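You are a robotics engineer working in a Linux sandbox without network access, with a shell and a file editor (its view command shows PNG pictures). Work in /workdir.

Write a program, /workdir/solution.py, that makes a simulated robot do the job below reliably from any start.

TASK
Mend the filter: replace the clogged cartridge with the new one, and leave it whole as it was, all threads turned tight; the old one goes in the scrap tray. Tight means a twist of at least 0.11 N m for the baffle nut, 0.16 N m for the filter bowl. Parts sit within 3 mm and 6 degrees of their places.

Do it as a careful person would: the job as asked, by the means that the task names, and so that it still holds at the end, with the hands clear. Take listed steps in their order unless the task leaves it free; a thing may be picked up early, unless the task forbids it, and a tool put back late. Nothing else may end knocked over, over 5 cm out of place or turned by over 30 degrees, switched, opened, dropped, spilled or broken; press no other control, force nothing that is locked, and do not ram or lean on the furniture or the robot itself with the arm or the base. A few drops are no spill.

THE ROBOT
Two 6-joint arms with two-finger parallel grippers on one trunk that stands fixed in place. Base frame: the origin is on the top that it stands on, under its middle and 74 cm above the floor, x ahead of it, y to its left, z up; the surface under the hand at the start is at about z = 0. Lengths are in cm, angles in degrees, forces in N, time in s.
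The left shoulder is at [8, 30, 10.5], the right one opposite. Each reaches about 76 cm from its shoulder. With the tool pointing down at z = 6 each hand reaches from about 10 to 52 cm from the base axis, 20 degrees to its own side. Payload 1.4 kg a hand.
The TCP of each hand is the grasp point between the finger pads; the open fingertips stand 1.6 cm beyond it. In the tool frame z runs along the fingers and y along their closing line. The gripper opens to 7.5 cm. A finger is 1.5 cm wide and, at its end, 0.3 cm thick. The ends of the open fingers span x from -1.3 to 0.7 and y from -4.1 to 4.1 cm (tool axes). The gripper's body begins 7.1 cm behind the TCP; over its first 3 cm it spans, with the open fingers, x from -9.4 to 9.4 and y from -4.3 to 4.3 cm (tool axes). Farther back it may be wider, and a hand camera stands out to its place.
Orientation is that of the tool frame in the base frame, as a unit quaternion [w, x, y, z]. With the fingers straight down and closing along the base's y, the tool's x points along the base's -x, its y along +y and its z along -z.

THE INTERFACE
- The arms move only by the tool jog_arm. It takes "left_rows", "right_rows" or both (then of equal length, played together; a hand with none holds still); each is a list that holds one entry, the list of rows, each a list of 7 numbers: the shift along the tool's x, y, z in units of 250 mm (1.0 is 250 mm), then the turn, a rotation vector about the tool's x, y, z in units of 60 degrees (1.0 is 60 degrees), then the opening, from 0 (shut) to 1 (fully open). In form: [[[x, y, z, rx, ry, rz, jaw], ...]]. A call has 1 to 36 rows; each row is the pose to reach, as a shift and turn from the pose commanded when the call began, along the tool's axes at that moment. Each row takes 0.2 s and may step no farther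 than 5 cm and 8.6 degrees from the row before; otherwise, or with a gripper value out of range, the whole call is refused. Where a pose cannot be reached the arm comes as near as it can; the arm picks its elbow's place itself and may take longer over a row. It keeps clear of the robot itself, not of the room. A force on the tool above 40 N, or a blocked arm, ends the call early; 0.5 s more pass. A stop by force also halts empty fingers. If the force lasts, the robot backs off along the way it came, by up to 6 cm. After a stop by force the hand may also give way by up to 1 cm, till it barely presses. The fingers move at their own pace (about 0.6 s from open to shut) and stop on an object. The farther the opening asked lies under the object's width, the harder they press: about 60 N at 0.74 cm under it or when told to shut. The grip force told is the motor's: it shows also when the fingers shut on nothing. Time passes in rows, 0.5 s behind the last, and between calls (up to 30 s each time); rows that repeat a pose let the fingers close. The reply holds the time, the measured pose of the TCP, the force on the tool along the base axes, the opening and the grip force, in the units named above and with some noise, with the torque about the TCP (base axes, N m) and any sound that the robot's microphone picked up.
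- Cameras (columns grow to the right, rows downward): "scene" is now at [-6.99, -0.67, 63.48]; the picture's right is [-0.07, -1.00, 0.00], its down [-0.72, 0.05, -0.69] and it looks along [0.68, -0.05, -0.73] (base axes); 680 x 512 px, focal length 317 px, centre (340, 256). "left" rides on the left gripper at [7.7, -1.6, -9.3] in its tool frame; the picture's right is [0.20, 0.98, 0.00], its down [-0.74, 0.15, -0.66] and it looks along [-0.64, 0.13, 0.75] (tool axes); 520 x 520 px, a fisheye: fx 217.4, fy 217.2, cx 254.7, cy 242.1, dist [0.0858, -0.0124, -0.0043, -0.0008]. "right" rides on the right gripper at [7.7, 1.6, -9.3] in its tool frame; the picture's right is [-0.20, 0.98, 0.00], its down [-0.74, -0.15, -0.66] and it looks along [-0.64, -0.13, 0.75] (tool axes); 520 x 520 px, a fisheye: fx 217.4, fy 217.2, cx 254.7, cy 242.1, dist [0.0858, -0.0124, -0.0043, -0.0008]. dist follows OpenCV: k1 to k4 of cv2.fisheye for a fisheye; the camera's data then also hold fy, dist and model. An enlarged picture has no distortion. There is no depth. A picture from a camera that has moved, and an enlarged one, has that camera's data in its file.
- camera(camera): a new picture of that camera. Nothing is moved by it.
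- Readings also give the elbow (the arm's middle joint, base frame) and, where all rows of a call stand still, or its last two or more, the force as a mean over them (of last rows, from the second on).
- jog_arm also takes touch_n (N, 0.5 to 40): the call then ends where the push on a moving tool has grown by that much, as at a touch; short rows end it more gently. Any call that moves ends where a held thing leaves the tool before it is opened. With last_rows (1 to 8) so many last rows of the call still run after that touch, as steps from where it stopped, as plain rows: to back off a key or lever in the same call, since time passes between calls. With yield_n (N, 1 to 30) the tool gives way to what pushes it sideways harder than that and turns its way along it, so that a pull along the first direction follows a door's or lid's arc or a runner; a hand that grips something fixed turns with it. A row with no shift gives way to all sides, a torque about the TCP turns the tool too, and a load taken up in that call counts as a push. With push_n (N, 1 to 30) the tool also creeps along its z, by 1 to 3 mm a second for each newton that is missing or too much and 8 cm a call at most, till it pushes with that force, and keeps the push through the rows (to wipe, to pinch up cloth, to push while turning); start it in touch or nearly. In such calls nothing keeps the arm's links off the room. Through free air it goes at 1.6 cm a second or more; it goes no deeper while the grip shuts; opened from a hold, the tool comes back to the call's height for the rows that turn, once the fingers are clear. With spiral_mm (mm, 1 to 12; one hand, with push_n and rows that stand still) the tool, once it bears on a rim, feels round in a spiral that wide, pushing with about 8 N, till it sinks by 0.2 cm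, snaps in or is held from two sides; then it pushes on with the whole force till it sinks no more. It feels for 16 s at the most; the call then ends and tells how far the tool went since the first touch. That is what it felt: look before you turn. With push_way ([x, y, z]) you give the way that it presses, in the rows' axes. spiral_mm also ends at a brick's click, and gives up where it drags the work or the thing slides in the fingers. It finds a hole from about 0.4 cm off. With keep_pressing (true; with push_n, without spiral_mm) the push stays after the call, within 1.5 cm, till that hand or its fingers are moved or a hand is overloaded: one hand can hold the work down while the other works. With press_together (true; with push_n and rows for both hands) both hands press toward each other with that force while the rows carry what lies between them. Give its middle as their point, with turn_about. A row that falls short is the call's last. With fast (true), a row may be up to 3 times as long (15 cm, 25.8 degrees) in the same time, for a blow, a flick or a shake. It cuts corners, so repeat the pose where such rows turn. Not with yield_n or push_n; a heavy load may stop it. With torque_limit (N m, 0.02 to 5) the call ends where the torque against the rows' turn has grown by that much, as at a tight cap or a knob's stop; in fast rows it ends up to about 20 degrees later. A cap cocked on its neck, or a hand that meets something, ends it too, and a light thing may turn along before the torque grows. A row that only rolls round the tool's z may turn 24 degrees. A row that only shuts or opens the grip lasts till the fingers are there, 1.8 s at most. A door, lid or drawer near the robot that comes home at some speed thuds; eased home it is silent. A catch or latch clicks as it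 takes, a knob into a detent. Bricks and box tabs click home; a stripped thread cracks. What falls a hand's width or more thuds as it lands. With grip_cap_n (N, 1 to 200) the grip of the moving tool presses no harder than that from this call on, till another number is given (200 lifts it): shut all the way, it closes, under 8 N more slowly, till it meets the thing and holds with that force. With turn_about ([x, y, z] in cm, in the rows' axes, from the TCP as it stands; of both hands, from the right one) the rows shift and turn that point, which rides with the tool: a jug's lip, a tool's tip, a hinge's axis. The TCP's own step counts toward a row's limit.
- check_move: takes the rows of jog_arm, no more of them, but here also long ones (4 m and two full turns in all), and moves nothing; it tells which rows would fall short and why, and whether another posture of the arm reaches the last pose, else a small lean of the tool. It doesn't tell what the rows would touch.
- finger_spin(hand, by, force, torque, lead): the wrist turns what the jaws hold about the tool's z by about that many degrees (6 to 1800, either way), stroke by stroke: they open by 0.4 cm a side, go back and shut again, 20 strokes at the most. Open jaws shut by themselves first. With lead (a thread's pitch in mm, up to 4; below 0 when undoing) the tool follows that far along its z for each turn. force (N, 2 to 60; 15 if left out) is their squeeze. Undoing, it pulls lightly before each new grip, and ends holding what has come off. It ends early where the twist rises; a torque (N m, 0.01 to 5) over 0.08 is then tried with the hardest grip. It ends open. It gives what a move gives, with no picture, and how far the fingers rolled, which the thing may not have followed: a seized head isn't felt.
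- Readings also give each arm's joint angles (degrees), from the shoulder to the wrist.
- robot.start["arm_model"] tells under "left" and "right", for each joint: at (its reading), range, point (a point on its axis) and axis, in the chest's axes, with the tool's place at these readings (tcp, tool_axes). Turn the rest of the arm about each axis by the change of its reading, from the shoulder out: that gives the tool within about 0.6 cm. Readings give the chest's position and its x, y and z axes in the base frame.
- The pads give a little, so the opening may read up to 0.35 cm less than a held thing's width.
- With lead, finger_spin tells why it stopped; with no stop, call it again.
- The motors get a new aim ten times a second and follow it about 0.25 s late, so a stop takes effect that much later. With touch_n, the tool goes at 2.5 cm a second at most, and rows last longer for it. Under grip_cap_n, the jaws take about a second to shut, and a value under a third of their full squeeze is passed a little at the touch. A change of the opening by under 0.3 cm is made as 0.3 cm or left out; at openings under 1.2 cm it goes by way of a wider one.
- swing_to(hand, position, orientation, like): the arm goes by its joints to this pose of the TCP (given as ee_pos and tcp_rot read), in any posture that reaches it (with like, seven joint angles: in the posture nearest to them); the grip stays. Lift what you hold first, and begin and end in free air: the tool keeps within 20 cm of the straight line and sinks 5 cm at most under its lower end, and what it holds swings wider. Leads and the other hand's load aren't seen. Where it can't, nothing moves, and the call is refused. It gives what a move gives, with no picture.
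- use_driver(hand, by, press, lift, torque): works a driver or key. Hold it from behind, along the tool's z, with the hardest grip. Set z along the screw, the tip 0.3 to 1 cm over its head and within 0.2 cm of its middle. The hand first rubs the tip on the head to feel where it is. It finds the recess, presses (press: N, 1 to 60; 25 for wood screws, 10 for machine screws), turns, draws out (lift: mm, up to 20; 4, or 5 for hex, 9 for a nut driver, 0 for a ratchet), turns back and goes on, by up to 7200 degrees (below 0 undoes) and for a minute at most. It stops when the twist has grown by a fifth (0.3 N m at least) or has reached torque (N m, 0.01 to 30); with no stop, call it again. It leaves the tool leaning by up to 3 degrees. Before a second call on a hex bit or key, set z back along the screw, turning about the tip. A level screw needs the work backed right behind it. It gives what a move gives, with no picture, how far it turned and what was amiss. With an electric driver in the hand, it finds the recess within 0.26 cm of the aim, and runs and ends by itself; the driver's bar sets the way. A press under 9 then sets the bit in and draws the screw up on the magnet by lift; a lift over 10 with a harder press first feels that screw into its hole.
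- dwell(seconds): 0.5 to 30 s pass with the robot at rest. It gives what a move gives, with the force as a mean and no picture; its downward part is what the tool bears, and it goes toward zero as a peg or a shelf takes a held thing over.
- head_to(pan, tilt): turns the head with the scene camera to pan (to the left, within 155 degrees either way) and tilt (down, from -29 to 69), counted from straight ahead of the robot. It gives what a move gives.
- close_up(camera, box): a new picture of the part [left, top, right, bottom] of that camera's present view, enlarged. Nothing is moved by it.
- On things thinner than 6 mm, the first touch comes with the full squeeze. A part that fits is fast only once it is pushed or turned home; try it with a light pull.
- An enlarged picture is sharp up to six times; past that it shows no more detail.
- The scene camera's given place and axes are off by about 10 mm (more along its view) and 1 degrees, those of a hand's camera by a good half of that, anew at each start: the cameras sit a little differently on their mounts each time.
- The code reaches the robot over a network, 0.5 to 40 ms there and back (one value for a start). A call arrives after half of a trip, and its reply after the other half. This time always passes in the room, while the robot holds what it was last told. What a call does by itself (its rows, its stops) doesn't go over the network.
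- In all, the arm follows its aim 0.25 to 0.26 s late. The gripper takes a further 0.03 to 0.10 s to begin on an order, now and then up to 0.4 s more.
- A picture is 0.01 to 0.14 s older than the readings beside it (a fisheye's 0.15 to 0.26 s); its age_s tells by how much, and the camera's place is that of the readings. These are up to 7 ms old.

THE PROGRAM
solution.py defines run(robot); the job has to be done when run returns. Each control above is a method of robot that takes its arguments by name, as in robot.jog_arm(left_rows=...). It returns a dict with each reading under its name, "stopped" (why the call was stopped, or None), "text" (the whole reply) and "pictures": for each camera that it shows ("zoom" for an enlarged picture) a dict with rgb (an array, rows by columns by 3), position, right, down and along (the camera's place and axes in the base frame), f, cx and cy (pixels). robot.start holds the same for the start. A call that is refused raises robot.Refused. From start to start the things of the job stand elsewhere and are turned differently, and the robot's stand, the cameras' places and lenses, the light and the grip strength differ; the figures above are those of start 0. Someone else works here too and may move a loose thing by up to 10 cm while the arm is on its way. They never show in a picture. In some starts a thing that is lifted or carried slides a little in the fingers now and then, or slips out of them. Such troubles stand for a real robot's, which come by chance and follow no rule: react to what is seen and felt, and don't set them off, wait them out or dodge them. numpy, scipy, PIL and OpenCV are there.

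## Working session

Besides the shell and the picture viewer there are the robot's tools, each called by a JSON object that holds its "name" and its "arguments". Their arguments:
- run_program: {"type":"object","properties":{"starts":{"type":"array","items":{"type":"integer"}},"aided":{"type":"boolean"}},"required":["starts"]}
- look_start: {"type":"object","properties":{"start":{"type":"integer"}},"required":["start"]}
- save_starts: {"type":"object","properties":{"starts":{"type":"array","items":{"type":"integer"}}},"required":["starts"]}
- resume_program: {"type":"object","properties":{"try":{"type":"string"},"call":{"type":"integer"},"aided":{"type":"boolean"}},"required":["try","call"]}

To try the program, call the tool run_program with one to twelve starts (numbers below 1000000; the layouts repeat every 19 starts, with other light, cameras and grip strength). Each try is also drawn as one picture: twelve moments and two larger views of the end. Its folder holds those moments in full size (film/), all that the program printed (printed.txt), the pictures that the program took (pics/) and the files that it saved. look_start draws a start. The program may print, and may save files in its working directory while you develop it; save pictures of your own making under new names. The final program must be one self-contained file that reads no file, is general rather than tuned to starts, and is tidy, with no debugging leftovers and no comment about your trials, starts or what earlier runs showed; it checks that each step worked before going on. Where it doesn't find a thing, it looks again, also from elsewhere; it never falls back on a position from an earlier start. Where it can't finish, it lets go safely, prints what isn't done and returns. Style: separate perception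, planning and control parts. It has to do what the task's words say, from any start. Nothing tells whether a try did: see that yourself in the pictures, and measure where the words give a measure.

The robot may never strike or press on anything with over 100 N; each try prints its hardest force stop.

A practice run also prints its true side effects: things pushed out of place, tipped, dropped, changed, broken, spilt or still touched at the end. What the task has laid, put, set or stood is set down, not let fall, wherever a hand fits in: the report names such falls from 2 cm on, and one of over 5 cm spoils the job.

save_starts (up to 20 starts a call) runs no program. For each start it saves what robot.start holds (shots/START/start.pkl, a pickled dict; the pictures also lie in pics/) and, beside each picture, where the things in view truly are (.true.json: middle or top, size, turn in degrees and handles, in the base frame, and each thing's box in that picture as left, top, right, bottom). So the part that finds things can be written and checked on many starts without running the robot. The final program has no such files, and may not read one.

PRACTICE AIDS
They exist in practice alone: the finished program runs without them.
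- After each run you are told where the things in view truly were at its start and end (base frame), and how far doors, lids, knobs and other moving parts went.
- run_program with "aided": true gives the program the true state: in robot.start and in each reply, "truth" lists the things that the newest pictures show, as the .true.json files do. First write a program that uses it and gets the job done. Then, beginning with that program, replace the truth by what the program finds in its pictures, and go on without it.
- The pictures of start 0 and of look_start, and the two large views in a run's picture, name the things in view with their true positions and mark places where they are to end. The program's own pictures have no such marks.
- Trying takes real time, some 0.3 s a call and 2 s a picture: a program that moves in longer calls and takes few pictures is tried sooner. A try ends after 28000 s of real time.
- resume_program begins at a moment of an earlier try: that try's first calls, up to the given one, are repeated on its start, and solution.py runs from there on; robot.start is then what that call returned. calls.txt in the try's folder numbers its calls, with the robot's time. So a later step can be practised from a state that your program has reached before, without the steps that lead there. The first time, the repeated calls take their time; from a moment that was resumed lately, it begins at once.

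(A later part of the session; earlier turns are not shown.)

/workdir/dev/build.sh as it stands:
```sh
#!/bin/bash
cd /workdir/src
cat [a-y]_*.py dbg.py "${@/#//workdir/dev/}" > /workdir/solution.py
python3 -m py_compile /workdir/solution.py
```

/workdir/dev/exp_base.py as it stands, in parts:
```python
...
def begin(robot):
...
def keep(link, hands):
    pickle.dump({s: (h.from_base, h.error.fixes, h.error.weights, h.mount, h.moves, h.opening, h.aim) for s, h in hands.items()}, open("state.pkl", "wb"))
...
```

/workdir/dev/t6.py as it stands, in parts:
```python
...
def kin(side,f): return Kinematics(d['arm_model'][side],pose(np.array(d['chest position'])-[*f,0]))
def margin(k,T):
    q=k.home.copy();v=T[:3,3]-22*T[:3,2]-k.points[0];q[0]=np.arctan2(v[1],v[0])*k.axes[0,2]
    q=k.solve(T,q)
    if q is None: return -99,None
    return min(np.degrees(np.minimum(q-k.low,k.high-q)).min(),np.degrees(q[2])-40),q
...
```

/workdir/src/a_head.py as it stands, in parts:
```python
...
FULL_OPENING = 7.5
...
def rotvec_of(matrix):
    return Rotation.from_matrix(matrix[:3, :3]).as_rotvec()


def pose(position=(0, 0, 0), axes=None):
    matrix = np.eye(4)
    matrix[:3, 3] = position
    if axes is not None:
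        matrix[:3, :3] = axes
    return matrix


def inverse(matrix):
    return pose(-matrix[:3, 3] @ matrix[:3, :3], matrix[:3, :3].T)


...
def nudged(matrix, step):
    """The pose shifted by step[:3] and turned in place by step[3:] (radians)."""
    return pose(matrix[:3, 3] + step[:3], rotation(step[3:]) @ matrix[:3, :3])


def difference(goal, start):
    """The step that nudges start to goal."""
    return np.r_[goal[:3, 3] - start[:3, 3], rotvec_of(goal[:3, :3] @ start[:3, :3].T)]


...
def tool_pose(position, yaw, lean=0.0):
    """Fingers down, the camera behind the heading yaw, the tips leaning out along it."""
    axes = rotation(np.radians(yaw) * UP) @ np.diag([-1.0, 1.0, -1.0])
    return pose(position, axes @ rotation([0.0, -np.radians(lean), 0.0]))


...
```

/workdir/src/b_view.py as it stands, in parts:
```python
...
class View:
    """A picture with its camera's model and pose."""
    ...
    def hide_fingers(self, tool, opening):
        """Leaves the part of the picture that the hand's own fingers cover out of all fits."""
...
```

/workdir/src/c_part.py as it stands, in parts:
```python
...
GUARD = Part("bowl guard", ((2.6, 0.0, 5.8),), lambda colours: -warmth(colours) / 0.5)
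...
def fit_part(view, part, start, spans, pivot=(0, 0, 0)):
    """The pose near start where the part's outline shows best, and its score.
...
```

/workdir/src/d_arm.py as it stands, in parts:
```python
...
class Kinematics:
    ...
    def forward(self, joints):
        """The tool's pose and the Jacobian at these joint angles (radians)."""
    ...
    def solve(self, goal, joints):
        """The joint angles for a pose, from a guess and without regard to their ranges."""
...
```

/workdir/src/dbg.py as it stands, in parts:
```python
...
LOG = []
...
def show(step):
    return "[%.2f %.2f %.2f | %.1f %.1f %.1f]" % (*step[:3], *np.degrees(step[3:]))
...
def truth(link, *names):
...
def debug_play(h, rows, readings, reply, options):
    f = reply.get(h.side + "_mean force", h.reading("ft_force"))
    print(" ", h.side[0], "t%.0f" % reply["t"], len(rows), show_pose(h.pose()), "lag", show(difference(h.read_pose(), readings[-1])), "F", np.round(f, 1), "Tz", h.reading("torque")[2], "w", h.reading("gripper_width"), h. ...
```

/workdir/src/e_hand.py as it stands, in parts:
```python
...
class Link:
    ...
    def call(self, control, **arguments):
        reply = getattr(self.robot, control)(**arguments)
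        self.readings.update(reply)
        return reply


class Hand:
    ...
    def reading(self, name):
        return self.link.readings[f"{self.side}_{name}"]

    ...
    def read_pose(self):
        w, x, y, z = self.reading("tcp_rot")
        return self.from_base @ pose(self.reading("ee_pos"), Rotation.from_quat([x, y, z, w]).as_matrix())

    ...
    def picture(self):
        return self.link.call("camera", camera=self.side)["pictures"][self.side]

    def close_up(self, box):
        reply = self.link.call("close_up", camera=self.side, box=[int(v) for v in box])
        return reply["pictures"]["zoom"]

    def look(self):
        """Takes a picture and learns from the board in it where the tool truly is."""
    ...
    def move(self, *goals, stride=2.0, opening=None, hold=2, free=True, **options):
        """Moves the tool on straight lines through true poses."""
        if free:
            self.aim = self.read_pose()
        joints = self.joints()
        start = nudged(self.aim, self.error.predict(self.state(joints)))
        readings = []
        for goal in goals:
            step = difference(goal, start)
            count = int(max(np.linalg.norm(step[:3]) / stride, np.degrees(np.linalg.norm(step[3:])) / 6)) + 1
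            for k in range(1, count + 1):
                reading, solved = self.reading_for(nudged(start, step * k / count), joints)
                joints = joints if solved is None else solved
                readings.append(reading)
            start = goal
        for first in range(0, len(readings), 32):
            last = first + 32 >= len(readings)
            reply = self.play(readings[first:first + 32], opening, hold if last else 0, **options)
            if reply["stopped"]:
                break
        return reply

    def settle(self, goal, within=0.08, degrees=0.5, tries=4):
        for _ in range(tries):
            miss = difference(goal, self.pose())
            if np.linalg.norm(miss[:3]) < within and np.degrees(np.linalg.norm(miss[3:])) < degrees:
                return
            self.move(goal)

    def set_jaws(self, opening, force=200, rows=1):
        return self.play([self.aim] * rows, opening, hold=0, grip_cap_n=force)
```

View /workdir/pics/m.png

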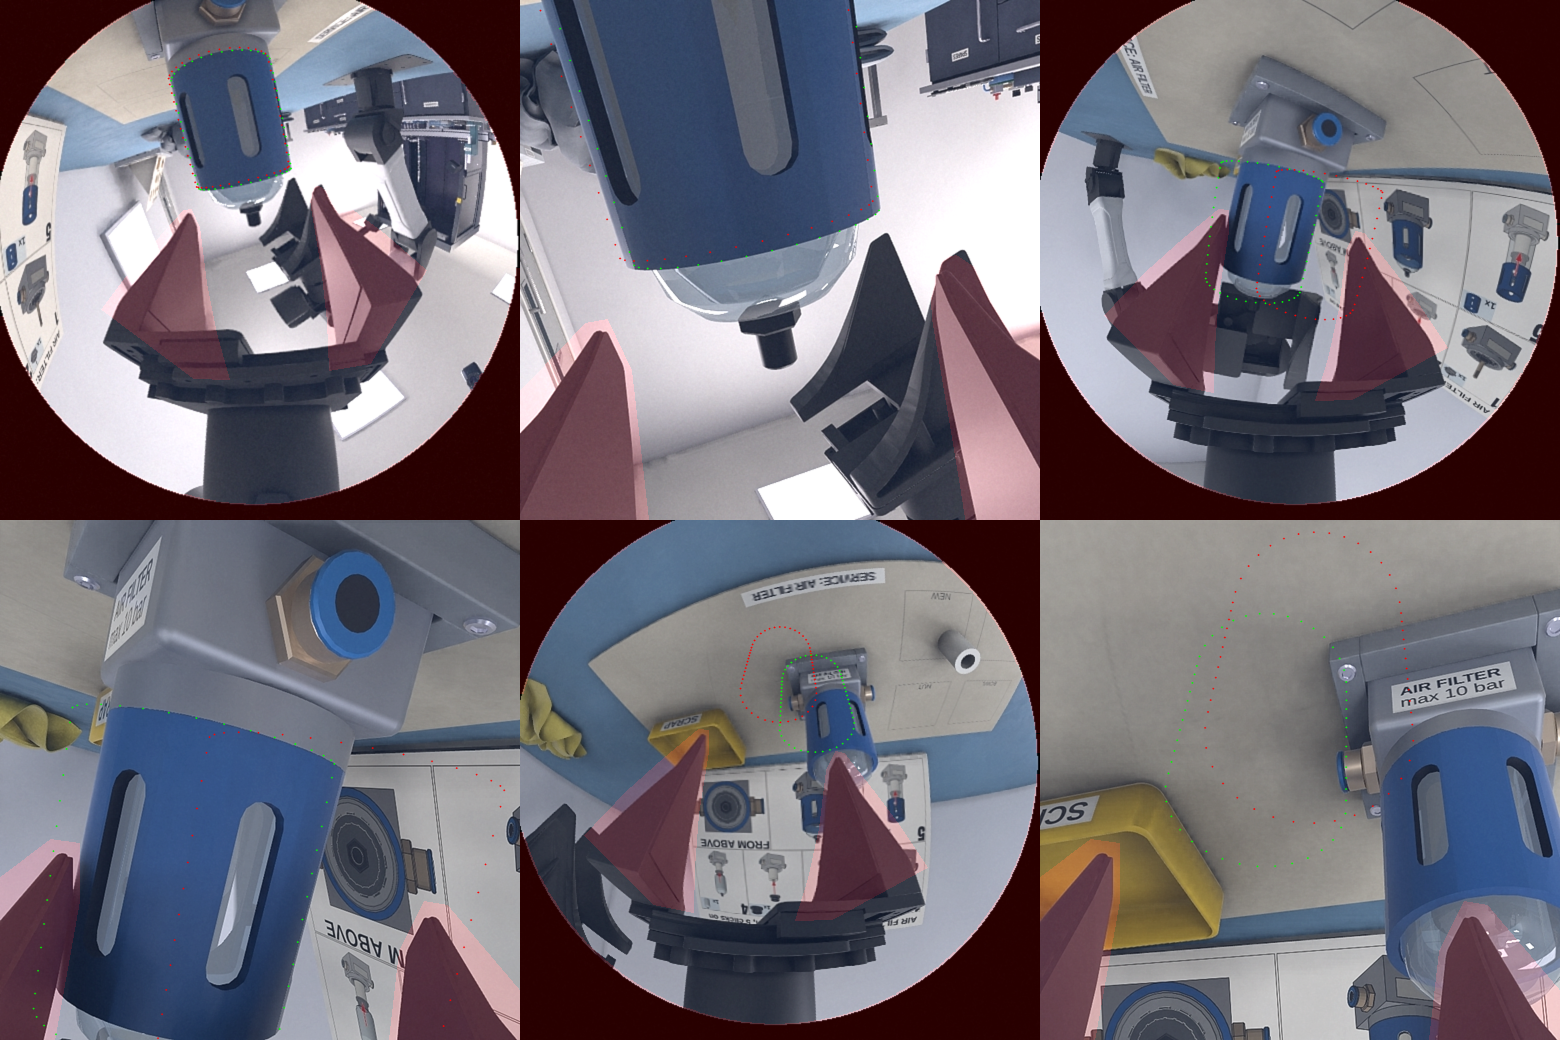

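```bash
cd /workdir && cat >> dev/exp_base.py <<'E'
def back(p, heading_, d, up=0):
    return pose([-d * np.cos(np.radians(heading_)), -d * np.sin(np.radians(heading_)), up]) @ p
def see(hand, part, start, spans, name="", zoom=None, pivot=(0,0,0)):
    pic = hand.picture() if zoom is None else hand.close_up(zoom)
    v = View(pic, hand.pose() @ hand.mount); v.hide_fingers(hand.pose(), hand.reading("gripper_width"))
    P, s = fit_part(v, part, start, spans, pivot)
    LOG.append(dict(name=name, pic=pic, tool=hand.pose(), mount=hand.mount, truth=hand.link.readings.get("truth"), origin=hand.link.origin, side=hand.side, width=hand.reading("gripper_width"), fit=P))
    pickle.dump(LOG, open("log.pkl", "wb"))
    print("SEE", name, part.name, show(difference(P, start)), "score %.2f" % s)
    return P
def both(link, plan, n=4, hold=2):
    args = {}
    for h, goal in plan:
        step = difference(goal, h.aim); rows = []
        for k in range(1, n + 1):
            st = inverse(h.aim) @ nudged(h.aim, step * k / n)
            rows.append([*map(float, st[:3, 3] / 25), *map(float, np.degrees(rotvec_of(st)) / 60), h.opening / FULL_OPENING])
        args[h.side + "_rows"] = [rows + rows[-1:] * hold]
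    reply = link.call("jog_arm", **args)
    for h, goal in plan:
        h.aim = h.read_pose() if reply["stopped"] else goal
        debug_play(h, rows, [goal], reply, {})
    return reply
E
cat > dev/exp2.py <<'E'

def run(robot):
    link, hands = begin(robot)
    A, B = hands["left"], hands["right"]
    g = tool_pose([0, 0, 9.5], -70, 58)
    n = tool_pose([0, 0, 13.4], 110, 72) @ pose([0, 0, -0.3])
    seat = pose([0, 0, 5])
    B.move(tool_pose([-3, -10, 17], 80, 45)); B.look()
    B.move(back(n, 110, 3, 1))
    P = see(B, GUARD, seat, [1.2, 1.2, 1, 0, 0], "nipple far"); n1 = P @ inverse(seat) @ n
    B.move(n1, stride=1)
    P = see(B, GUARD, seat, [1.2, 1.2, 1, 0, 0], "nipple pre"); n1 = P @ inverse(seat) @ n
    B.settle(n1, 0.12, 1, 2)
    A.move(tool_pose([-4, 10, 15], -50, 35)); A.look()
    A.move(back(g, -70, 5, 1))
    P = see(A, GUARD, seat, [1.2, 1.2, 1, 0, 0], "guard far"); g1 = P @ inverse(seat) @ g
    A.move(g1, stride=1)
    P = see(A, GUARD, seat, [1.2, 1.2, 1, 0, 0], "guard pre"); g1 = P @ inverse(seat) @ g
    A.settle(g1, 0.12, 1, 2); keep(link, hands)
    B.set_jaws(0, 25); B.picture(); truth(link, "filter head"); A.set_jaws(0)
    see(A, GUARD, seat, [1.2, 1.2, 1, 8, 8], "both"); truth(link, "filter head", "bowl guard")
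    a0, b0 = A.read_pose(), B.read_pose()
    for k in range(1, 16):
        ea, eb = difference(a0, A.read_pose()), difference(b0, B.read_pose())
        fa, fb = -A.reading("ft_force")[2], B.reading("ft_force")[2]
        ea[2] = 0.0 if k == 1 else 0.3
        eb[2] = -np.clip((fa + 6 - fb) * 0.15, 0, 1)
        both(link, [(A, nudged(A.aim, ea * [.7, .7, 1, .7, .7, .7])), (B, nudged(B.aim, eb * [.7, .7, 1, .7, .7, .7]))])
        A.picture(); t = truth(link, "filter head", "bowl guard")
        if "bowl guard" in t and t["bowl guard"][0][2] - t["filter head"][0][2] > 3.2: break
    see(A, GUARD, seat, [1.2, 1.2, 3, 8, 8], "pulled"); truth(link, "filter head", "bowl guard")
    keep(link, hands)
E
dev/build.sh exp_base.py exp2.py
```

```text
(no output)
```

{"name": "run_program", "arguments": {"starts": [5], "aided": true}}

```text
start 5: the program ran to its end; ended at 63 s after 59 calls; force stops 0; side effects: filter bowl is still touched; picture: runs/012_start5/film.png
truly, at the start (base frame, cm): cartridge middle [30.3, 26.2, 2.5], turned 45.0 degrees; baffle nut middle [34.0, 14.0, 9.0], turned -90.0 degrees; filter bowl middle [34.0, 14.0, 9.0], turned -90.0 degrees; bowl guard middle [34.0, 14.0, 7.9], turned -90.0 degrees; clogged cartridge middle [34.0, 14.0, 6.6], turned -90.0 degrees; scrap tray top [38.5, -3.5, 1.2], turned -90.0 degrees; yellow cloth middle [26.6, -33.0, 1.7], its own corners [[36.7, -30.4, 0.8], [34.6, -38.5, 0.1], [21.4, -36.5, 0.1], [21.7, -22.9, 0.1]], 29% lying open; filter head middle [34.0, 14.0, 5.2], turned -90.0 degrees; filter service board middle [34.0, 14.0, 1.0], turned -90.0 degrees; filter leaflet middle [58.2, 7.7, 13.3], turned -93.0 degrees; scrap tray middle [38.5, -3.5, 2.2], turned -90.0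 degrees; grey t-shirt middle [30.7, 61.7, 4.4], its own corners (two of the hem, then the upper outer ends) [[31.6, 52.3, 0.4], [28.8, 62.7, 0.2], [43.6, 53.6, 1.2], [24.8, 54.8, 0.1]], the middle of its top edge [34.0, 72.7, 0.4], 12% lying open
truly, at the end (base frame, cm): cartridge middle [30.2, 26.4, 2.5], turned 45.0 degrees; baffle nut middle [33.9, 14.3, 9.1], turned -90.0 degrees; filter bowl middle [33.9, 14.3, 9.0], turned -90.0 degrees; bowl guard middle [33.9, 14.3, 7.9], turned -88.0 degrees; clogged cartridge middle [33.9, 14.3, 6.6], turned -90.0 degrees; scrap tray top [38.5, -3.3, 1.2], turned -90.0 degrees; filter head middle [33.9, 14.3, 5.2], turned -90.0 degrees; filter service board middle [33.9, 14.2, 1.0], turned -90.0 degrees; scrap tray middle [38.5, -3.3, 2.2], turned -90.0 degrees; filter leaflet middle [58.2, 7.7, 13.3], turned -93.0 degrees
.0 3.8] F [-3.  -3.9 23.7] Tz -0.5 w 1.1 25.8 j4 5 j6 -33 
   TRUE bowl guard [-0.1  0.1  8. ] yaw -87.0 tilt 1 [5.0, 10.9]
   TRUE filter head [-0.1  0.1  5.2] yaw -90.0 tilt 1 [0.8, 9.6]
  l t56 4 [0.68 -1.74 11.88 yaw -70.1 lean 62.3 side -0.2] lag [0.57 0.36 -0.79 | 1.6 1.3 3.9] F [  3.4   0.1 -13.7] Tz 0.27 w 3.45 56.9 j4 14 j6 -36 
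  r t56 4 [-0.53 0.14 13.20 yaw 111.2 lean 73.2 side -0.5] lag [-1.25 1.23 3.98 | 8.1 0.6 5.3] F [-1.4 -2.4 18.6] Tz -0.03 w 0.69 31.3 j4 4 j6 -35 
   TRUE bowl guard [0.  0.1 7.9] yaw -88.0 tilt 0 [5.0, 10.8]
   TRUE filter head [0.  0.1 5.2] yaw -90.0 tilt 0 [0.8, 9.5]
  l t58 4 [0.64 -1.76 11.97 yaw -70.3 lean 62.4 side -0.2] lag [0.55 0.54 -1.00 | 2.1 1.4 3.9] F [  2.    1.6 -19.8] Tz 0.01 w 3.45 56.6 j4 15 j6 -36 
  r t58 4 [-0.50 0.09 13.23 yaw 110.9 lean 72.7 side -0.5] lag [-1.31 1.39 4.01 | 9.1 -0.5 6.0] F [-2.4 -3.2 16.5] Tz 0.13 w 0.67 31.0 j4 6 j6 -35 
   TRUE bowl guard [0.  0.1 7.9] yaw -88.0 tilt 1 [5.0, 10.9]
   TRUE filter head [0.  0.1 5.2] yaw -90.0 tilt 1 [0.8, 9.6]
  l t59 4 [0.65 -1.80 11.97 yaw -70.2 lean 62.2 side -0.2] lag [0.54 0.70 -1.30 | 2.9 1.6 4.2] F [  3.8   3.2 -16.8] Tz -0.3 w 3.45 56.7 j4 15 j6 -36 
  r t59 4 [-0.46 -0.01 12.86 yaw 110.9 lean 72.7 side -0.3] lag [-1.33 1.48 4.63 | 10.0 -1.1 6.9] F [-3.1 -5.6 23.6] Tz 0.2 w 0.67 31.5 j4 5 j6 -35 
   TRUE bowl guard [0.  0.1 7.9] yaw -88.0 tilt 0 [5.0, 10.8]
   TRUE filter head [0.  0.1 5.2] yaw -90.0 tilt 0 [0.8, 9.5]
  l t61 4 [0.65 -1.81 12.00 yaw -70.1 lean 62.6 side -0.1] lag [0.54 0.86 -1.57 | 3.3 1.6 4.5] F [  8.7   3.5 -17.3] Tz -0.39 w 3.45 56.7 j4 14 j6 -36 
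  r t61 4 [-0.46 0.02 12.92 yaw 111.0 lean 72.6 side -0.3] lag [-1.37 1.62 4.72 | 10.8 -1.8 7.8] F [-3.3 -5.9 22.2] Tz 0.38 w 0.67 31.2 j4 6 j6 -35 
   TRUE bowl guard [0.  0.1 7.9] yaw -88.0 tilt 0 [5.0, 10.8]
   TRUE filter head [0.  0.1 5.2] yaw -90.0 tilt 0 [0.8, 9.5]
  l t63 4 [0.60 -1.87 12.03 yaw -70.1 lean 62.5 side -0.2] lag [0.48 0.96 -1.84 | 3.9 1.7 4.9] F [  1.2   7.6 -23.2] Tz -0.73 w 3.45 56.8 j4 14 j6 -36 
  r t63 4 [-0.53 0.00 13.05 yaw 110.9 lean 72.5 side -0.3] lag [-1.47 1.73 4.86 | 11.6 -2.4 8.6] F [-2.3 -6.9 20.8] Tz 0.56 w 0.67 31.7 j4 6 j6 -35 
   TRUE bowl guard [0.  0.1 7.9] yaw -88.0 tilt 0 [5.0, 10.9]
   TRUE filter head [0.  0.1 5.2] yaw -90.0 tilt 0 [0.8, 9.6]
SEE pulled bowl guard [0.03 -0.18 0.42 | -0.7 -0.6 0.0] score 0.72
   TRUE bowl guard [0.  0.1 7.9] yaw -88.0 tilt 0 [5.0, 10.9]
   TRUE filter head [0.  0.1 5.2] yaw -90.0 tilt 0 [0.8, 9.6]
```

```bash
cd /workdir && tail -n +11 runs/012_start5/printed.txt | cut -c1-190 | head -60
```

```text
  r t15 17 [-3.08 -10.05 16.97 yaw 79.7 lean 44.8 side -0.1] lag [-0.08 -0.05 -0.04 | -0.1 -0.0 -0.3] F [-1.7 -1.2 -0.5] Tz -0.03 w 7.5 0.1 j4 35 j6 -23 
fix surprise [-0.04 -0.39 0.00 | 0.3 0.6 1.0] sd [0.08 0.13 0.04]
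  r t17 9 [1.31 -2.90 14.60 yaw 110.1 lean 71.9 side -0.1] lag [0.18 0.19 0.11 | 0.1 -0.4 0.0] F [-3.2 -1.8 -1. ] Tz -0.03 w 7.5 0.0 j4 16 j6 -40 
SEE nipple far bowl guard [-0.19 0.14 -0.06 | 0.0 0.0 0.0] score 0.41
  r t19 6 [-0.23 -0.19 13.47 yaw 110.5 lean 72.1 side 0.1] lag [-0.14 -0.07 0.03 | -0.1 0.3 0.5] F [0.5 0.4 1.2] Tz -0.01 w 7.5 0.0 j4 9 j6 -35 
SEE nipple pre bowl guard [-0.37 0.15 0.11 | 0.0 0.0 0.0] score 0.49
  r t20 3 [-0.29 -0.16 13.38 yaw 110.0 lean 72.0 side 0.1] lag [-0.01 -0.03 -0.23 | -0.1 0.4 0.1] F [2.8 1.7 0.3] Tz 0.04 w 7.5 0.0 j4 8 j6 -34 
  r t21 3 [-0.34 -0.12 13.61 yaw 109.8 lean 71.8 side -0.0] lag [-0.06 -0.00 0.01 | -0.1 -0.1 -0.2] F [-1.8 -1.  -1. ] Tz 0.0 w 7.5 0.1 j4 8 j6 -34 
  l t24 11 [-4.17 10.07 14.98 yaw -49.9 lean 34.8 side -0.3] lag [-0.17 0.07 -0.01 | -0.0 0.4 0.1] F [-0.4 -0.6  1. ] Tz 0.01 w 7.5 0.2 j4 58 j6 -41 
fix surprise [-0.20 -0.06 -0.18 | 0.4 0.2 0.0] sd [0.02 0.03 0.03]
  l t26 8 [-1.74 4.67 10.53 yaw -69.9 lean 57.9 side -0.0] lag [-0.03 -0.02 0.02 | 0.1 0.1 0.1] F [1.2 0.2 0.8] Tz 0.01 w 7.5 0.0 j4 33 j6 -55 
SEE guard far bowl guard [0.12 -0.23 0.08 | 0.0 0.0 0.0] score 0.52
  l t28 8 [-0.41 0.69 8.80 yaw -69.3 lean 55.4 side -0.7] lag [-0.56 0.93 -0.74 | 2.1 2.0 0.6] F [-5.5 14.   1.2] Tz -0.56 w 7.5 0.1 j4 21 j6 -43 
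SEE guard pre bowl guard [0.03 -0.37 0.11 | 0.0 0.0 0.0] score 0.59
  l t30 3 [-0.39 0.23 8.76 yaw -69.6 lean 55.4 side -0.1] lag [-0.45 0.61 -0.83 | 2.4 1.1 0.4] F [-1.5 20.5  1.2] Tz -0.83 w 7.47 0.1 j4 20 j6 -42 
  l t31 3 [-0.24 0.16 8.84 yaw -68.8 lean 55.4 side -0.2] lag [-0.30 0.55 -0.75 | 2.4 1.2 1.1] F [-5.8 20.9 -2.4] Tz -0.86 w 7.47 0.2 j4 19 j6 -41 
  r t35 1 [-0.33 -0.13 13.58 yaw 109.6 lean 71.9 side -0.0] lag [-0.05 -0.01 -0.01 | 0.0 -0.1 -0.5] F [ 1.3 -9.3  0.6] Tz 0.01 w 1.24 20.1 j4 7 j6 -34 
   TRUE filter head [0.  0.  5.2] yaw -90.0 tilt 0 [0.8, 9.5]
  l t36 1 [0.66 -2.03 11.40 yaw -70.6 lean 63.3 side -0.2] lag [0.70 -1.67 1.73 | -5.1 -1.3 -0.4] F [ 1.  -0.6  0.2] Tz 0.25 w 3.82 57.2 j4 12 j6 -36 
SEE both bowl guard [0.10 -0.20 0.12 | -0.2 -1.1 0.0] score 0.70
   TRUE bowl guard [-0.1  0.   7.9] yaw -88.0 tilt 0 [5.0, 10.9]
   TRUE filter head [0.  0.  5.2] yaw -89.0 tilt 1 [0.8, 9.6]
  l t38 4 [0.66 -2.02 11.39 yaw -70.7 lean 63.2 side -0.2] lag [0.70 -1.66 1.72 | -5.1 -1.4 -0.4] F [ 2.  -1.4  0.1] Tz 0.07 w 3.82 56.6 j4 12 j6 -36 
  r t38 4 [-0.55 -0.10 13.49 yaw 109.5 lean 72.3 side 0.1] lag [-0.27 0.02 0.77 | 0.2 0.4 -0.5] F [ 1.1 -1.2  9.4] Tz -0.27 w 1.15 22.8 j4 6 j6 -33 
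   TRUE bowl guard [-0.1  0.   7.9] yaw -88.0 tilt 1 [5.0, 10.9]
   TRUE filter head [0.  0.  5.2] yaw -89.0 tilt 1 [0.8, 9.6]
  l t40 4 [0.65 -2.03 11.44 yaw -70.5 lean 63.0 side -0.2] lag [0.69 -1.66 1.47 | -4.8 -1.4 -0.4] F [ 5.3 -1.5 -0.6] Tz 0.16 w 3.82 57.2 j4 12 j6 -36 
  r t40 4 [-0.45 -0.16 13.44 yaw 109.5 lean 72.4 side 0.1] lag [-0.28 -0.00 0.72 | 0.6 0.7 -0.5] F [-1.9 -2.7  7.7] Tz -0.44 w 1.15 22.5 j4 6 j6 -33 
   TRUE bowl guard [-0.1  0.   7.9] yaw -88.0 tilt 1 [5.0, 10.9]
   TRUE filter head [0.  0.  5.2] yaw -89.0 tilt 1 [0.8, 9.6]
  l t42 4 [0.76 -1.80 11.51 yaw -69.9 lean 62.8 side -0.3] lag [0.79 -1.43 1.24 | -4.4 -1.1 0.3] F [ 4.7 -4.7 -7.2] Tz 0.54 w 3.8 55.9 j4 12 j6 -36 
  r t42 4 [-0.49 -0.07 13.48 yaw 110.0 lean 72.0 side 0.2] lag [-0.35 0.09 0.75 | 0.6 1.0 -0.1] F [-6.  -4.9  4.1] Tz -0.7 w 1.15 21.7 j4 8 j6 -34 
   TRUE bowl guard [-0.1  0.   8. ] yaw -88.0 tilt 1 [5.0, 10.9]
   TRUE filter head [0.  0.  5.2] yaw -89.0 tilt 1 [0.8, 9.6]
  l t44 4 [0.71 -1.80 11.54 yaw -69.8 lean 62.4 side -0.2] lag [0.81 -1.26 0.97 | -3.6 -1.0 0.8] F [ 6.1 -5.9 -8.4] Tz 0.36 w 3.8 55.8 j4 13 j6 -36 
  r t44 4 [-0.55 -0.07 13.33 yaw 110.2 lean 72.7 side 0.1] lag [-0.46 0.15 1.60 | 1.4 1.4 0.5] F [-1.6 -2.9 15.5] Tz -0.68 w 1.15 21.7 j4 6 j6 -33 
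   TRUE bowl guard [-0.1  0.   8. ] yaw -88.0 tilt 1 [5.0, 10.9]
   TRUE filter head [-0.1  0.   5.2] yaw -89.0 tilt 1 [0.8, 9.6]
  l t45 4 [0.68 -1.75 11.59 yaw -69.8 lean 62.1 side -0.2] lag [0.80 -1.04 0.72 | -2.7 -0.7 1.3] F [  5.1  -5.4 -10.3] Tz 0.5 w 3.8 55.8 j4 14 j6 -36 
  r t45 4 [-0.52 -0.03 13.38 yaw 110.1 lean 72.8 side 0.1] lag [-0.54 0.25 1.66 | 2.1 1.7 0.8] F [-4.3 -2.8 10.1] Tz -0.7 w 1.15 20.9 j4 6 j6 -33 
   TRUE bowl guard [-0.2 -0.1  8. ] yaw -88.0 tilt 1 [5.0, 10.9]
   TRUE filter head [-0.1  0.   5.2] yaw -89.0 tilt 1 [0.8, 9.6]
  l t47 4 [0.64 -1.71 11.60 yaw -69.8 lean 61.9 side -0.2] lag [0.77 -0.80 0.44 | -1.8 -0.4 1.9] F [ 6.9 -5.8 -9.9] Tz 0.46 w 3.8 55.4 j4 14 j6 -36 
  r t47 4 [-0.64 0.06 13.23 yaw 110.2 lean 73.2 side 0.0] lag [-0.74 0.43 2.51 | 3.2 1.9 1.3] F [-3.1 -4.1 17.5] Tz -0.68 w 1.13 26.5 j4 4 j6 -32 
   TRUE bowl guard [-0.1  0.   8. ] yaw -88.0 tilt 1 [5.0, 10.9]
   TRUE filter head [0.  0.  5.2] yaw -90.0 tilt 1 [0.8, 9.6]
  l t49 4 [0.69 -1.64 11.65 yaw -69.8 lean 62.2 side -0.4] lag [0.80 -0.50 0.19 | -1.2 0.2 2.4] F [  4.6  -5.  -11.3] Tz 0.74 w 3.77 55.0 j4 14 j6 -36 
  r t49 4 [-0.51 0.04 13.28 yaw 110.5 lean 72.9 side 0.1] lag [-0.78 0.57 2.55 | 3.9 2.1 2.1] F [-5.2 -3.6 12.7] Tz -0.86 w 1.13 26.8 j4 6 j6 -33 
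   TRUE bowl guard [-0.1  0.   8. ] yaw -87.0 tilt 1 [5.0, 10.9]
   TRUE filter head [0.  0.  5.2] yaw -89.0 tilt 1 [0.8, 9.6]
  l t51 4 [0.58 -1.74 11.65 yaw -69.9 lean 62.1 side -0.3] lag [0.70 -0.32 -0.12 | -0.4 0.4 2.8] F [  5.7  -3.2 -12. ] Tz 0.42 w 3.77 55.4 j4 14 j6 -36 
  r t51 4 [-0.62 0.04 13.19 yaw 110.4 lean 73.2 side -0.1] lag [-0.97 0.71 3.23 | 5.1 2.1 2.6] F [-1.8 -3.  20. ] Tz -0.67 w 1.13 26.6 j4 4 j6 -33 
   TRUE bowl guard [-0.1  0.   8. ] yaw -87.0 tilt 1 [5.0, 10.9]
   TRUE filter head [0.  0.  5.2] yaw -90.0 tilt 1 [0.8, 9.6]
  l t52 4 [0.59 -1.70 11.71 yaw -69.9 lean 62.1 side -0.3] lag [0.64 -0.07 -0.35 | 0.2 0.9 3.3] F [  6.3  -3.8 -14.2] Tz 0.52 w 3.77 54.6 j4 14 j6 -36 
  r t52 4 [-0.59 0.07 13.23 yaw 110.5 lean 72.7 side -0.0] lag [-1.10 0.88 3.26 | 5.6 2.2 3.3] F [-4.3 -2.9 14.9] Tz -0.56 w 1.1 25.8 j4 6 j6 -33 
   TRUE bowl guard [-0.1  0.1  8. ] yaw -87.0 tilt 1 [5.0, 10.9]
   TRUE filter head [0.  0.1 5.2] yaw -90.0 tilt 1 [0.8, 9.6]
  l t54 4 [0.50 -1.71 11.71 yaw -70.1 lean 62.2 side -0.3] lag [0.51 0.16 -0.65 | 0.9 1.2 3.5] F [  7.8  -2.1 -11.2] Tz 0.31 w 3.75 54.0 j4 14 j6 -36 
  r t54 4 [-0.53 0.00 13.05 yaw 110.3 lean 72.9 side -0.1] lag [-1.16 0.98 3.83 | 6.5 2.0 3.8] F [-3.  -3.9 23.7] Tz -0.5 w 1.1 25.8 j4 5 j6 -33 
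```

```bash
cd /workdir && python3 - <<'E'
s=open('src/e_hand.py').read()
s=s.replace('''        if free:
            self.aim = self.read_pose()''','''        if free and np.linalg.norm(self.reading("ft_force")) < 7:
            self.aim = self.read_pose()''')
open('src/e_hand.py','w').write(s)
s=open('dev/exp2.py').read()
s=s.replace('''    B.settle(n1, 0.12, 1, 2)
''','''    B.settle(n1, 0.12, 1, 2)
    B.set_jaws(0, 25); B.picture(); truth(link, "filter head")
''').replace('''    B.set_jaws(0, 25); B.picture(); truth(link, "filter head"); A.set_jaws(0)''','''    A.set_jaws(0)''')
open('dev/exp2.py','w').write(s)
E
dev/build.sh exp_base.py exp2.py
```

```text
(no output)
```

{"name": "run_program", "arguments": {"starts": [5], "aided": true}}

```text
start 5: the program ran to its end; ended at 50 s after 45 calls; force stops 0; side effects: filter bowl is still touched; filter guard is still touched; picture: runs/013_start5/film.png
truly, at the start (base frame, cm): cartridge middle [30.3, 26.2, 2.5], turned 45.0 degrees; baffle nut middle [34.0, 14.0, 9.0], turned -90.0 degrees; filter bowl middle [34.0, 14.0, 9.0], turned -90.0 degrees; bowl guard middle [34.0, 14.0, 7.9], turned -90.0 degrees; clogged cartridge middle [34.0, 14.0, 6.6], turned -90.0 degrees; scrap tray top [38.5, -3.5, 1.2], turned -90.0 degrees; yellow cloth middle [26.6, -33.0, 1.7], its own corners [[36.7, -30.4, 0.8], [34.6, -38.5, 0.1], [21.4, -36.5, 0.1], [21.7, -22.9, 0.1]], 29% lying open; filter head middle [34.0, 14.0, 5.2], turned -90.0 degrees; filter service board middle [34.0, 14.0, 1.0], turned -90.0 degrees; filter leaflet middle [58.2, 7.7, 13.3], turned -93.0 degrees; scrap tray middle [38.5, -3.5, 2.2], turned -90.0 degrees; grey t-shirt middle [30.7, 61.7, 4.4], its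 own corners (two of the hem, then the upper outer ends) [[31.6, 52.3, 0.4], [28.8, 62.7, 0.2], [43.6, 53.6, 1.2], [24.8, 54.8, 0.1]], the middle of its top edge [34.0, 72.7, 0.4], 12% lying open
truly, at the end (base frame, cm): cartridge middle [30.3, 26.2, 2.5], turned 45.0 degrees; baffle nut middle [34.0, 14.3, 9.1], turned -90.0 degrees; filter bowl middle [34.0, 14.3, 9.1], turned -90.0 degrees; bowl guard middle [34.0, 14.2, 8.7], turned -89.0 degrees; clogged cartridge middle [34.0, 14.2, 6.7], turned -90.0 degrees; scrap tray top [38.5, -3.5, 1.2], turned -90.0 degrees; filter head middle [34.0, 14.2, 5.2], turned -90.0 degrees; filter service board middle [34.0, 14.0, 1.0], turned -90.0 degrees; scrap tray middle [38.5, -3.5, 2.2], turned -90.0 degrees; filter leaflet middle [58.2, 7.7, 13.3], turned -93.0 degrees
0.69 34.6 j4 4 j6 -33 
   TRUE bowl guard [-0.1  0.2  8. ] yaw -90.0 tilt 1 [5.0, 10.9]
   TRUE filter head [-0.1  0.1  5.2] yaw -90.0 tilt 1 [0.8, 9.6]
  l t43 4 [0.09 0.22 9.83 yaw -68.9 lean 56.4 side 0.1] lag [-0.17 0.53 -0.95 | 2.7 0.9 1.5] F [  1.8  -3.4 -15.9] Tz -0.02 w 4.99 57.3 j4 20 j6 -42 
  r t43 4 [-0.62 0.35 13.50 yaw 111.4 lean 73.4 side -0.2] lag [-0.77 0.68 2.76 | 5.6 -0.7 4.3] F [-3.  -3.5 11.3] Tz 0.04 w 0.69 34.9 j4 6 j6 -34 
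   TRUE bowl guard [-0.1  0.3  8. ] yaw -89.0 tilt 2 [5.0, 11.0]
   TRUE filter head [-0.1  0.2  5.3] yaw -90.0 tilt 2 [0.8, 9.8]
  l t45 4 [0.07 0.22 9.86 yaw -68.8 lean 56.3 side -0.0] lag [-0.27 0.73 -1.22 | 3.6 1.6 2.0] F [  5.   -1.6 -14. ] Tz -0.13 w 4.99 57.2 j4 20 j6 -41 
  r t45 4 [-0.67 0.35 13.37 yaw 111.5 lean 74.4 side -0.3] lag [-1.00 0.92 3.63 | 7.6 -0.9 5.3] F [-1.6 -4.  18. ] Tz -0.03 w 0.69 34.5 j4 3 j6 -33 
   TRUE bowl guard [-0.1  0.3  8. ] yaw -89.0 tilt 2 [5.0, 11.1]
   TRUE filter head [-0.1  0.2  5.3] yaw -90.0 tilt 2 [0.7, 9.8]
  l t46 4 [0.05 0.19 9.87 yaw -68.9 lean 56.6 side -0.1] lag [-0.39 0.90 -1.51 | 4.1 2.2 2.5] F [  4.9  -1.5 -11.4] Tz -0.11 w 4.99 57.7 j4 20 j6 -41 
  r t46 4 [-0.68 0.41 13.30 yaw 111.6 lean 73.8 side -0.2] lag [-1.23 1.22 4.05 | 8.7 -0.7 6.5] F [-1.5 -4.  17.6] Tz 0.08 w 0.69 34.6 j4 4 j6 -33 
   TRUE bowl guard [-0.1  0.3  8. ] yaw -89.0 tilt 3 [5.0, 11.1]
   TRUE filter head [-0.1  0.2  5.3] yaw -90.0 tilt 3 [0.7, 9.8]
  l t48 4 [0.09 0.22 9.90 yaw -68.8 lean 56.7 side -0.1] lag [-0.47 1.11 -1.78 | 4.6 2.8 3.0] F [  2.7  -1.1 -16.4] Tz -0.08 w 4.99 57.8 j4 20 j6 -41 
  r t48 4 [-0.47 0.30 13.30 yaw 111.0 lean 73.0 side -0.1] lag [-1.24 1.40 4.05 | 9.1 -0.6 6.9] F [-3.9 -3.6 16.3] Tz 0.13 w 0.69 34.3 j4 6 j6 -34 
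   TRUE bowl guard [-0.1  0.4  8.1] yaw -89.0 tilt 3 [5.0, 11.1]
   TRUE filter head [-0.1  0.2  5.3] yaw -90.0 tilt 3 [0.7, 9.9]
  l t50 4 [0.12 0.04 10.45 yaw -69.3 lean 57.8 side 0.2] lag [-0.51 1.13 -1.54 | 4.2 2.6 3.0] F [-1.2  4.1 -4.3] Tz 0.03 w 4.99 57.4 j4 20 j6 -41 heard: pop
  r t50 4 [-0.45 0.17 13.08 yaw 110.5 lean 73.4 side -0.2] lag [-1.29 1.48 4.66 | 10.2 -0.7 7.2] F [-2.8 -6.  22. ] Tz 0.05 w 0.69 34.8 j4 4 j6 -33 heard: pop
   TRUE bowl guard [0.  0.2 8.7] yaw -89.0 tilt 4 [5.6, 11.8]
   TRUE filter head [0.  0.2 5.2] yaw -90.0 tilt 2 [0.7, 9.7]
SEE pulled bowl guard [0.24 -0.16 0.98 | -3.8 -1.6 0.0] score 0.66
   TRUE bowl guard [0.  0.2 8.7] yaw -89.0 tilt 4 [5.6, 11.8]
   TRUE filter head [0.  0.2 5.2] yaw -90.0 tilt 2 [0.7, 9.7]
```

```bash
cd /workdir && tail -n +18 runs/013_start5/printed.txt | cut -c1-170 | grep -v "TRUE filter head" | head -40
```

```text
  r t24 1 [-0.41 -0.00 13.82 yaw 110.3 lean 72.1 side 0.0] lag [-0.08 0.04 0.18 | 0.1 0.0 0.3] F [ 0.  -0.1 -0.2] Tz 0.03 w 0.69 34.9 j4 9 j6 -34 
  l t27 11 [-4.26 10.00 14.93 yaw -50.2 lean 34.8 side -0.1] lag [-0.26 0.00 -0.07 | 0.0 0.2 -0.2] F [ 0.6 -0.1  1. ] Tz 0.02 w 7.5 0.1 j4 58 j6 -41 
fix surprise [-0.16 0.02 -0.17 | 0.3 0.2 0.1] sd [0.02 0.03 0.03]
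  l t29 8 [-1.70 4.63 10.61 yaw -70.3 lean 58.1 side 0.0] lag [0.01 -0.07 0.11 | -0.1 -0.0 -0.3] F [0.2 0.1 1.1] Tz 0.03 w 7.5 0.0 j4 34 j6 -56 
SEE guard far bowl guard [0.20 -0.14 0.07 | 0.0 0.0 0.0] score 0.51
  l t31 8 [0.30 -0.13 9.55 yaw -70.1 lean 58.1 side -0.1] lag [0.10 0.01 -0.02 | -0.2 0.2 -0.1] F [-1.   0.6  0. ] Tz -0.03 w 7.5 0.0 j4 18 j6 -42 
SEE guard pre bowl guard [0.19 -0.08 0.08 | 0.0 0.0 0.0] score 0.68
  l t33 3 [0.19 -0.11 9.51 yaw -69.9 lean 58.1 side 0.0] lag [0.00 -0.04 -0.08 | -0.0 -0.1 0.1] F [2.3 0.8 0.5] Tz -0.03 w 7.5 0.1 j4 18 j6 -41 
  l t34 1 [0.21 -0.07 9.59 yaw -69.5 lean 57.7 side 0.2] lag [0.02 0.01 0.00 | 0.4 -0.3 0.4] F [0.3 0.1 0.2] Tz -0.02 w 4.99 57.9 j4 18 j6 -41 
SEE both bowl guard [0.24 -0.05 0.13 | -0.8 -0.9 0.0] score 0.68
   TRUE bowl guard [0.  0.  7.9] yaw -90.0 tilt 0 [5.0, 10.8]
  l t36 4 [0.21 -0.07 9.58 yaw -69.5 lean 57.7 side 0.2] lag [0.02 0.01 -0.01 | 0.4 -0.3 0.4] F [0.  0.  0.5] Tz 0.05 w 4.99 57.7 j4 18 j6 -41 
  r t36 4 [-0.47 0.06 13.68 yaw 110.6 lean 72.9 side -0.1] lag [-0.14 0.10 0.77 | 1.0 -0.1 0.6] F [ 0.9 -1.2  5. ] Tz -0.05 w 0.69 34.3 j4 7 j6 -34 
   TRUE bowl guard [0.  0.  7.9] yaw -90.0 tilt 0 [5.0, 10.8]
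  l t38 4 [0.22 -0.02 9.65 yaw -69.7 lean 57.5 side 0.2] lag [0.03 0.06 -0.24 | 0.6 -0.1 0.3] F [ 1.5 -1.9 -7.8] Tz 0.03 w 4.99 58.0 j4 18 j6 -42 
  r t38 4 [-0.48 0.07 13.70 yaw 110.7 lean 72.9 side -0.1] lag [-0.22 0.14 0.90 | 1.6 -0.2 1.1] F [-2.4 -3.4  3. ] Tz -0.02 w 0.69 34.7 j4 7 j6 -34 
   TRUE bowl guard [0.  0.1 7.9] yaw -90.0 tilt 0 [5.0, 10.8]
  l t39 4 [0.16 -0.02 9.68 yaw -69.4 lean 56.7 side 0.2] lag [-0.03 0.10 -0.51 | 1.5 0.1 0.4] F [  3.5  -2.  -11.4] Tz -0.12 w 4.99 57.6 j4 19 j6 -41 
  r t39 4 [-0.57 0.11 13.53 yaw 111.4 lean 73.6 side -0.2] lag [-0.39 0.22 1.73 | 3.0 -0.3 2.3] F [ 0.6 -3.3 10.4] Tz -0.05 w 0.69 34.5 j4 6 j6 -34 
   TRUE bowl guard [-0.1  0.1  7.9] yaw -90.0 tilt 0 [5.0, 10.8]
  l t41 4 [0.16 0.15 9.73 yaw -68.8 lean 57.1 side 0.2] lag [-0.06 0.30 -0.76 | 1.8 0.3 1.1] F [ 7.  -3.5 -9.3] Tz -0.05 w 4.99 57.7 j4 19 j6 -41 
  r t41 4 [-0.62 0.24 13.47 yaw 111.5 lean 74.0 side -0.3] lag [-0.59 0.41 2.44 | 4.7 -0.6 3.3] F [ 0.5 -4.1 12.7] Tz 0.02 w 0.69 34.6 j4 4 j6 -33 
   TRUE bowl guard [-0.1  0.2  8. ] yaw -90.0 tilt 1 [5.0, 10.9]
  l t43 4 [0.09 0.22 9.83 yaw -68.9 lean 56.4 side 0.1] lag [-0.17 0.53 -0.95 | 2.7 0.9 1.5] F [  1.8  -3.4 -15.9] Tz -0.02 w 4.99 57.3 j4 20 j6 -42 
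  r t43 4 [-0.62 0.35 13.50 yaw 111.4 lean 73.4 side -0.2] lag [-0.77 0.68 2.76 | 5.6 -0.7 4.3] F [-3.  -3.5 11.3] Tz 0.04 w 0.69 34.9 j4 6 j6 -34 
   TRUE bowl guard [-0.1  0.3  8. ] yaw -89.0 tilt 2 [5.0, 11.0]
  l t45 4 [0.07 0.22 9.86 yaw -68.8 lean 56.3 side -0.0] lag [-0.27 0.73 -1.22 | 3.6 1.6 2.0] F [  5.   -1.6 -14. ] Tz -0.13 w 4.99 57.2 j4 20 j6 -41 
  r t45 4 [-0.67 0.35 13.37 yaw 111.5 lean 74.4 side -0.3] lag [-1.00 0.92 3.63 | 7.6 -0.9 5.3] F [-1.6 -4.  18. ] Tz -0.03 w 0.69 34.5 j4 3 j6 -33 
   TRUE bowl guard [-0.1  0.3  8. ] yaw -89.0 tilt 2 [5.0, 11.1]
  l t46 4 [0.05 0.19 9.87 yaw -68.9 lean 56.6 side -0.1] lag [-0.39 0.90 -1.51 | 4.1 2.2 2.5] F [  4.9  -1.5 -11.4] Tz -0.11 w 4.99 57.7 j4 20 j6 -41 
  r t46 4 [-0.68 0.41 13.30 yaw 111.6 lean 73.8 side -0.2] lag [-1.23 1.22 4.05 | 8.7 -0.7 6.5] F [-1.5 -4.  17.6] Tz 0.08 w 0.69 34.6 j4 4 j6 -33 
   TRUE bowl guard [-0.1  0.3  8. ] yaw -89.0 tilt 3 [5.0, 11.1]
  l t48 4 [0.09 0.22 9.90 yaw -68.8 lean 56.7 side -0.1] lag [-0.47 1.11 -1.78 | 4.6 2.8 3.0] F [  2.7  -1.1 -16.4] Tz -0.08 w 4.99 57.8 j4 20 j6 -41 
  r t48 4 [-0.47 0.30 13.30 yaw 111.0 lean 73.0 side -0.1] lag [-1.24 1.40 4.05 | 9.1 -0.6 6.9] F [-3.9 -3.6 16.3] Tz 0.13 w 0.69 34.3 j4 6 j6 -34 
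   TRUE bowl guard [-0.1  0.4  8.1] yaw -89.0 tilt 3 [5.0, 11.1]
  l t50 4 [0.12 0.04 10.45 yaw -69.3 lean 57.8 side 0.2] lag [-0.51 1.13 -1.54 | 4.2 2.6 3.0] F [-1.2  4.1 -4.3] Tz 0.03 w 4.99 57.4 j4 20 j6 -41 heard: pop
  r t50 4 [-0.45 0.17 13.08 yaw 110.5 lean 73.4 side -0.2] lag [-1.29 1.48 4.66 | 10.2 -0.7 7.2] F [-2.8 -6.  22. ] Tz 0.05 w 0.69 34.8 j4 4 j6 -33 heard: pop
   TRUE bowl guard [0.  0.2 8.7] yaw -89.0 tilt 4 [5.6, 11.8]
SEE pulled bowl guard [0.24 -0.16 0.98 | -3.8 -1.6 0.0] score 0.66
   TRUE bowl guard [0.  0.2 8.7] yaw -89.0 tilt 4 [5.6, 11.8]
```

```bash
cd /workdir && cat > dev/t8.py <<'E'
import sys,re;sys.path.insert(0,'/workdir');sys.path.insert(0,'/workdir/dev')
from t6 import *
X=[];Y=[]
for run in ('008','012','013','011'):
    for l in open(f'/workdir/runs/{run}_start5/printed.txt'):
        m=re.match(r'\s+([lr]) t\d+ \d+ \[(\S+) (\S+) (\S+) yaw (\S+) lean (\S+) side (\S+)\] lag \[(\S+) (\S+) (\S+) \| (\S+) (\S+) (\S+)\] F \[(.*?)\] Tz (\S+)',l)
        if not m or 'out of reach' in l: continue
        v=list(map(float,m.groups()[1:12+0]));g=m.groups()
        side='left' if g[0]=='l' else 'right'
        T=tool_pose([float(x) for x in g[1:4]],float(g[4]),float(g[5]));lag=np.array([float(x) for x in g[7:13]]);lag[3:]=np.radians(lag[3:])
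        F=np.array([float(x) for x in g[13].split()])
        if run!='013' or np.linalg.norm(F)<5: continue
        k=kin(side,(34,14));_,q=margin(k,T)
        q2=k.solve(nudged(T,-lag),q);J=k.forward(q)[1]
        dq=q-q2; tau=J[:3].T@F/100
        print(side[0],np.degrees(dq).round(1),tau.round(2))
        X.append(dq);Y.append(tau)
X=np.array(X);Y=np.array(Y)
print((X*Y).sum(0)/(X*X).sum(0))
E
cd dev && python3 t8.py
```

```text
r [ 0.  -0.5 -0.3 -0.2 -0.9  0.3] [-0.73 -2.41 -1.75 -0.54 -0.29 -0.02]
l [ 0.2  0.   0.3 -0.3  0.8  0. ] [ 0.3   2.24  2.22  0.51  0.5  -0.03]
r [-0.  -0.5 -0.2 -0.7 -1.5  0.2] [ 0.12 -1.57 -0.25  0.22 -0.6   0.15]
l [ 0.6  0.2  0.3  0.1  1.8 -0.2] [ 0.    3.27  2.95  0.54  0.92 -0.11]
r [-0.1 -0.8 -0.7 -0.7 -3.2 -0.1] [-1.17 -5.06 -3.33 -0.91 -0.81  0.03]
l [ 0.5  0.   0.8 -0.3  2.3  0.2] [-0.13  2.62  1.25 -0.36  0.89 -0.23]
r [-0.1 -1.3 -0.4 -2.1 -4.6  0.2] [-1.34 -6.19 -4.02 -1.1  -1.02  0.05]
l [ 0.5  0.   0.6  0.9  3.2 -0.1] [ 0.67  4.56  4.91  1.28  0.91 -0.02]
r [-0.  -1.1 -0.9 -2.2 -5.6 -0.2] [ 0.37 -5.59 -3.1  -0.64 -1.4   0.18]
l [ 0.6  0.1  0.4  1.9  4.1 -0.2] [-0.34  3.99  3.53  0.57  1.27 -0.18]
r [ 0.  -1.7 -0.4 -4.3 -7.2  0.7] [-0.38 -8.79 -5.6  -1.52 -1.76  0.13]
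l [ 0.6  0.1  0.6  2.3  4.7 -0.1] [-0.36  3.24  2.65  0.31  1.09 -0.18]
r [ 0.1 -1.5 -1.  -4.1 -8.7  0.3] [-0.43 -8.6  -5.47 -1.46 -1.72  0.13]
l [ 0.4  0.1  0.8  2.9  5.2 -0.1] [-0.12  4.7   4.99  1.28  1.32 -0.09]
r [ 0.1 -1.2 -1.3 -4.1 -9.2  0. ] [ 0.74 -8.03 -4.72 -1.1  -1.95  0.22]
l [ 0.2 -0.4  0.8  3.   4.8 -0.1] [-0.96  1.24  2.03  0.84  0.71 -0.01]
r [  0.   -1.8  -1.   -5.3 -10.    0.7] [ -0.42 -10.77  -6.57  -1.69  -2.25   0.21]
[  2.27877186 315.40949962 280.38913856  19.1966966   13.189449
  13.18069375]
```

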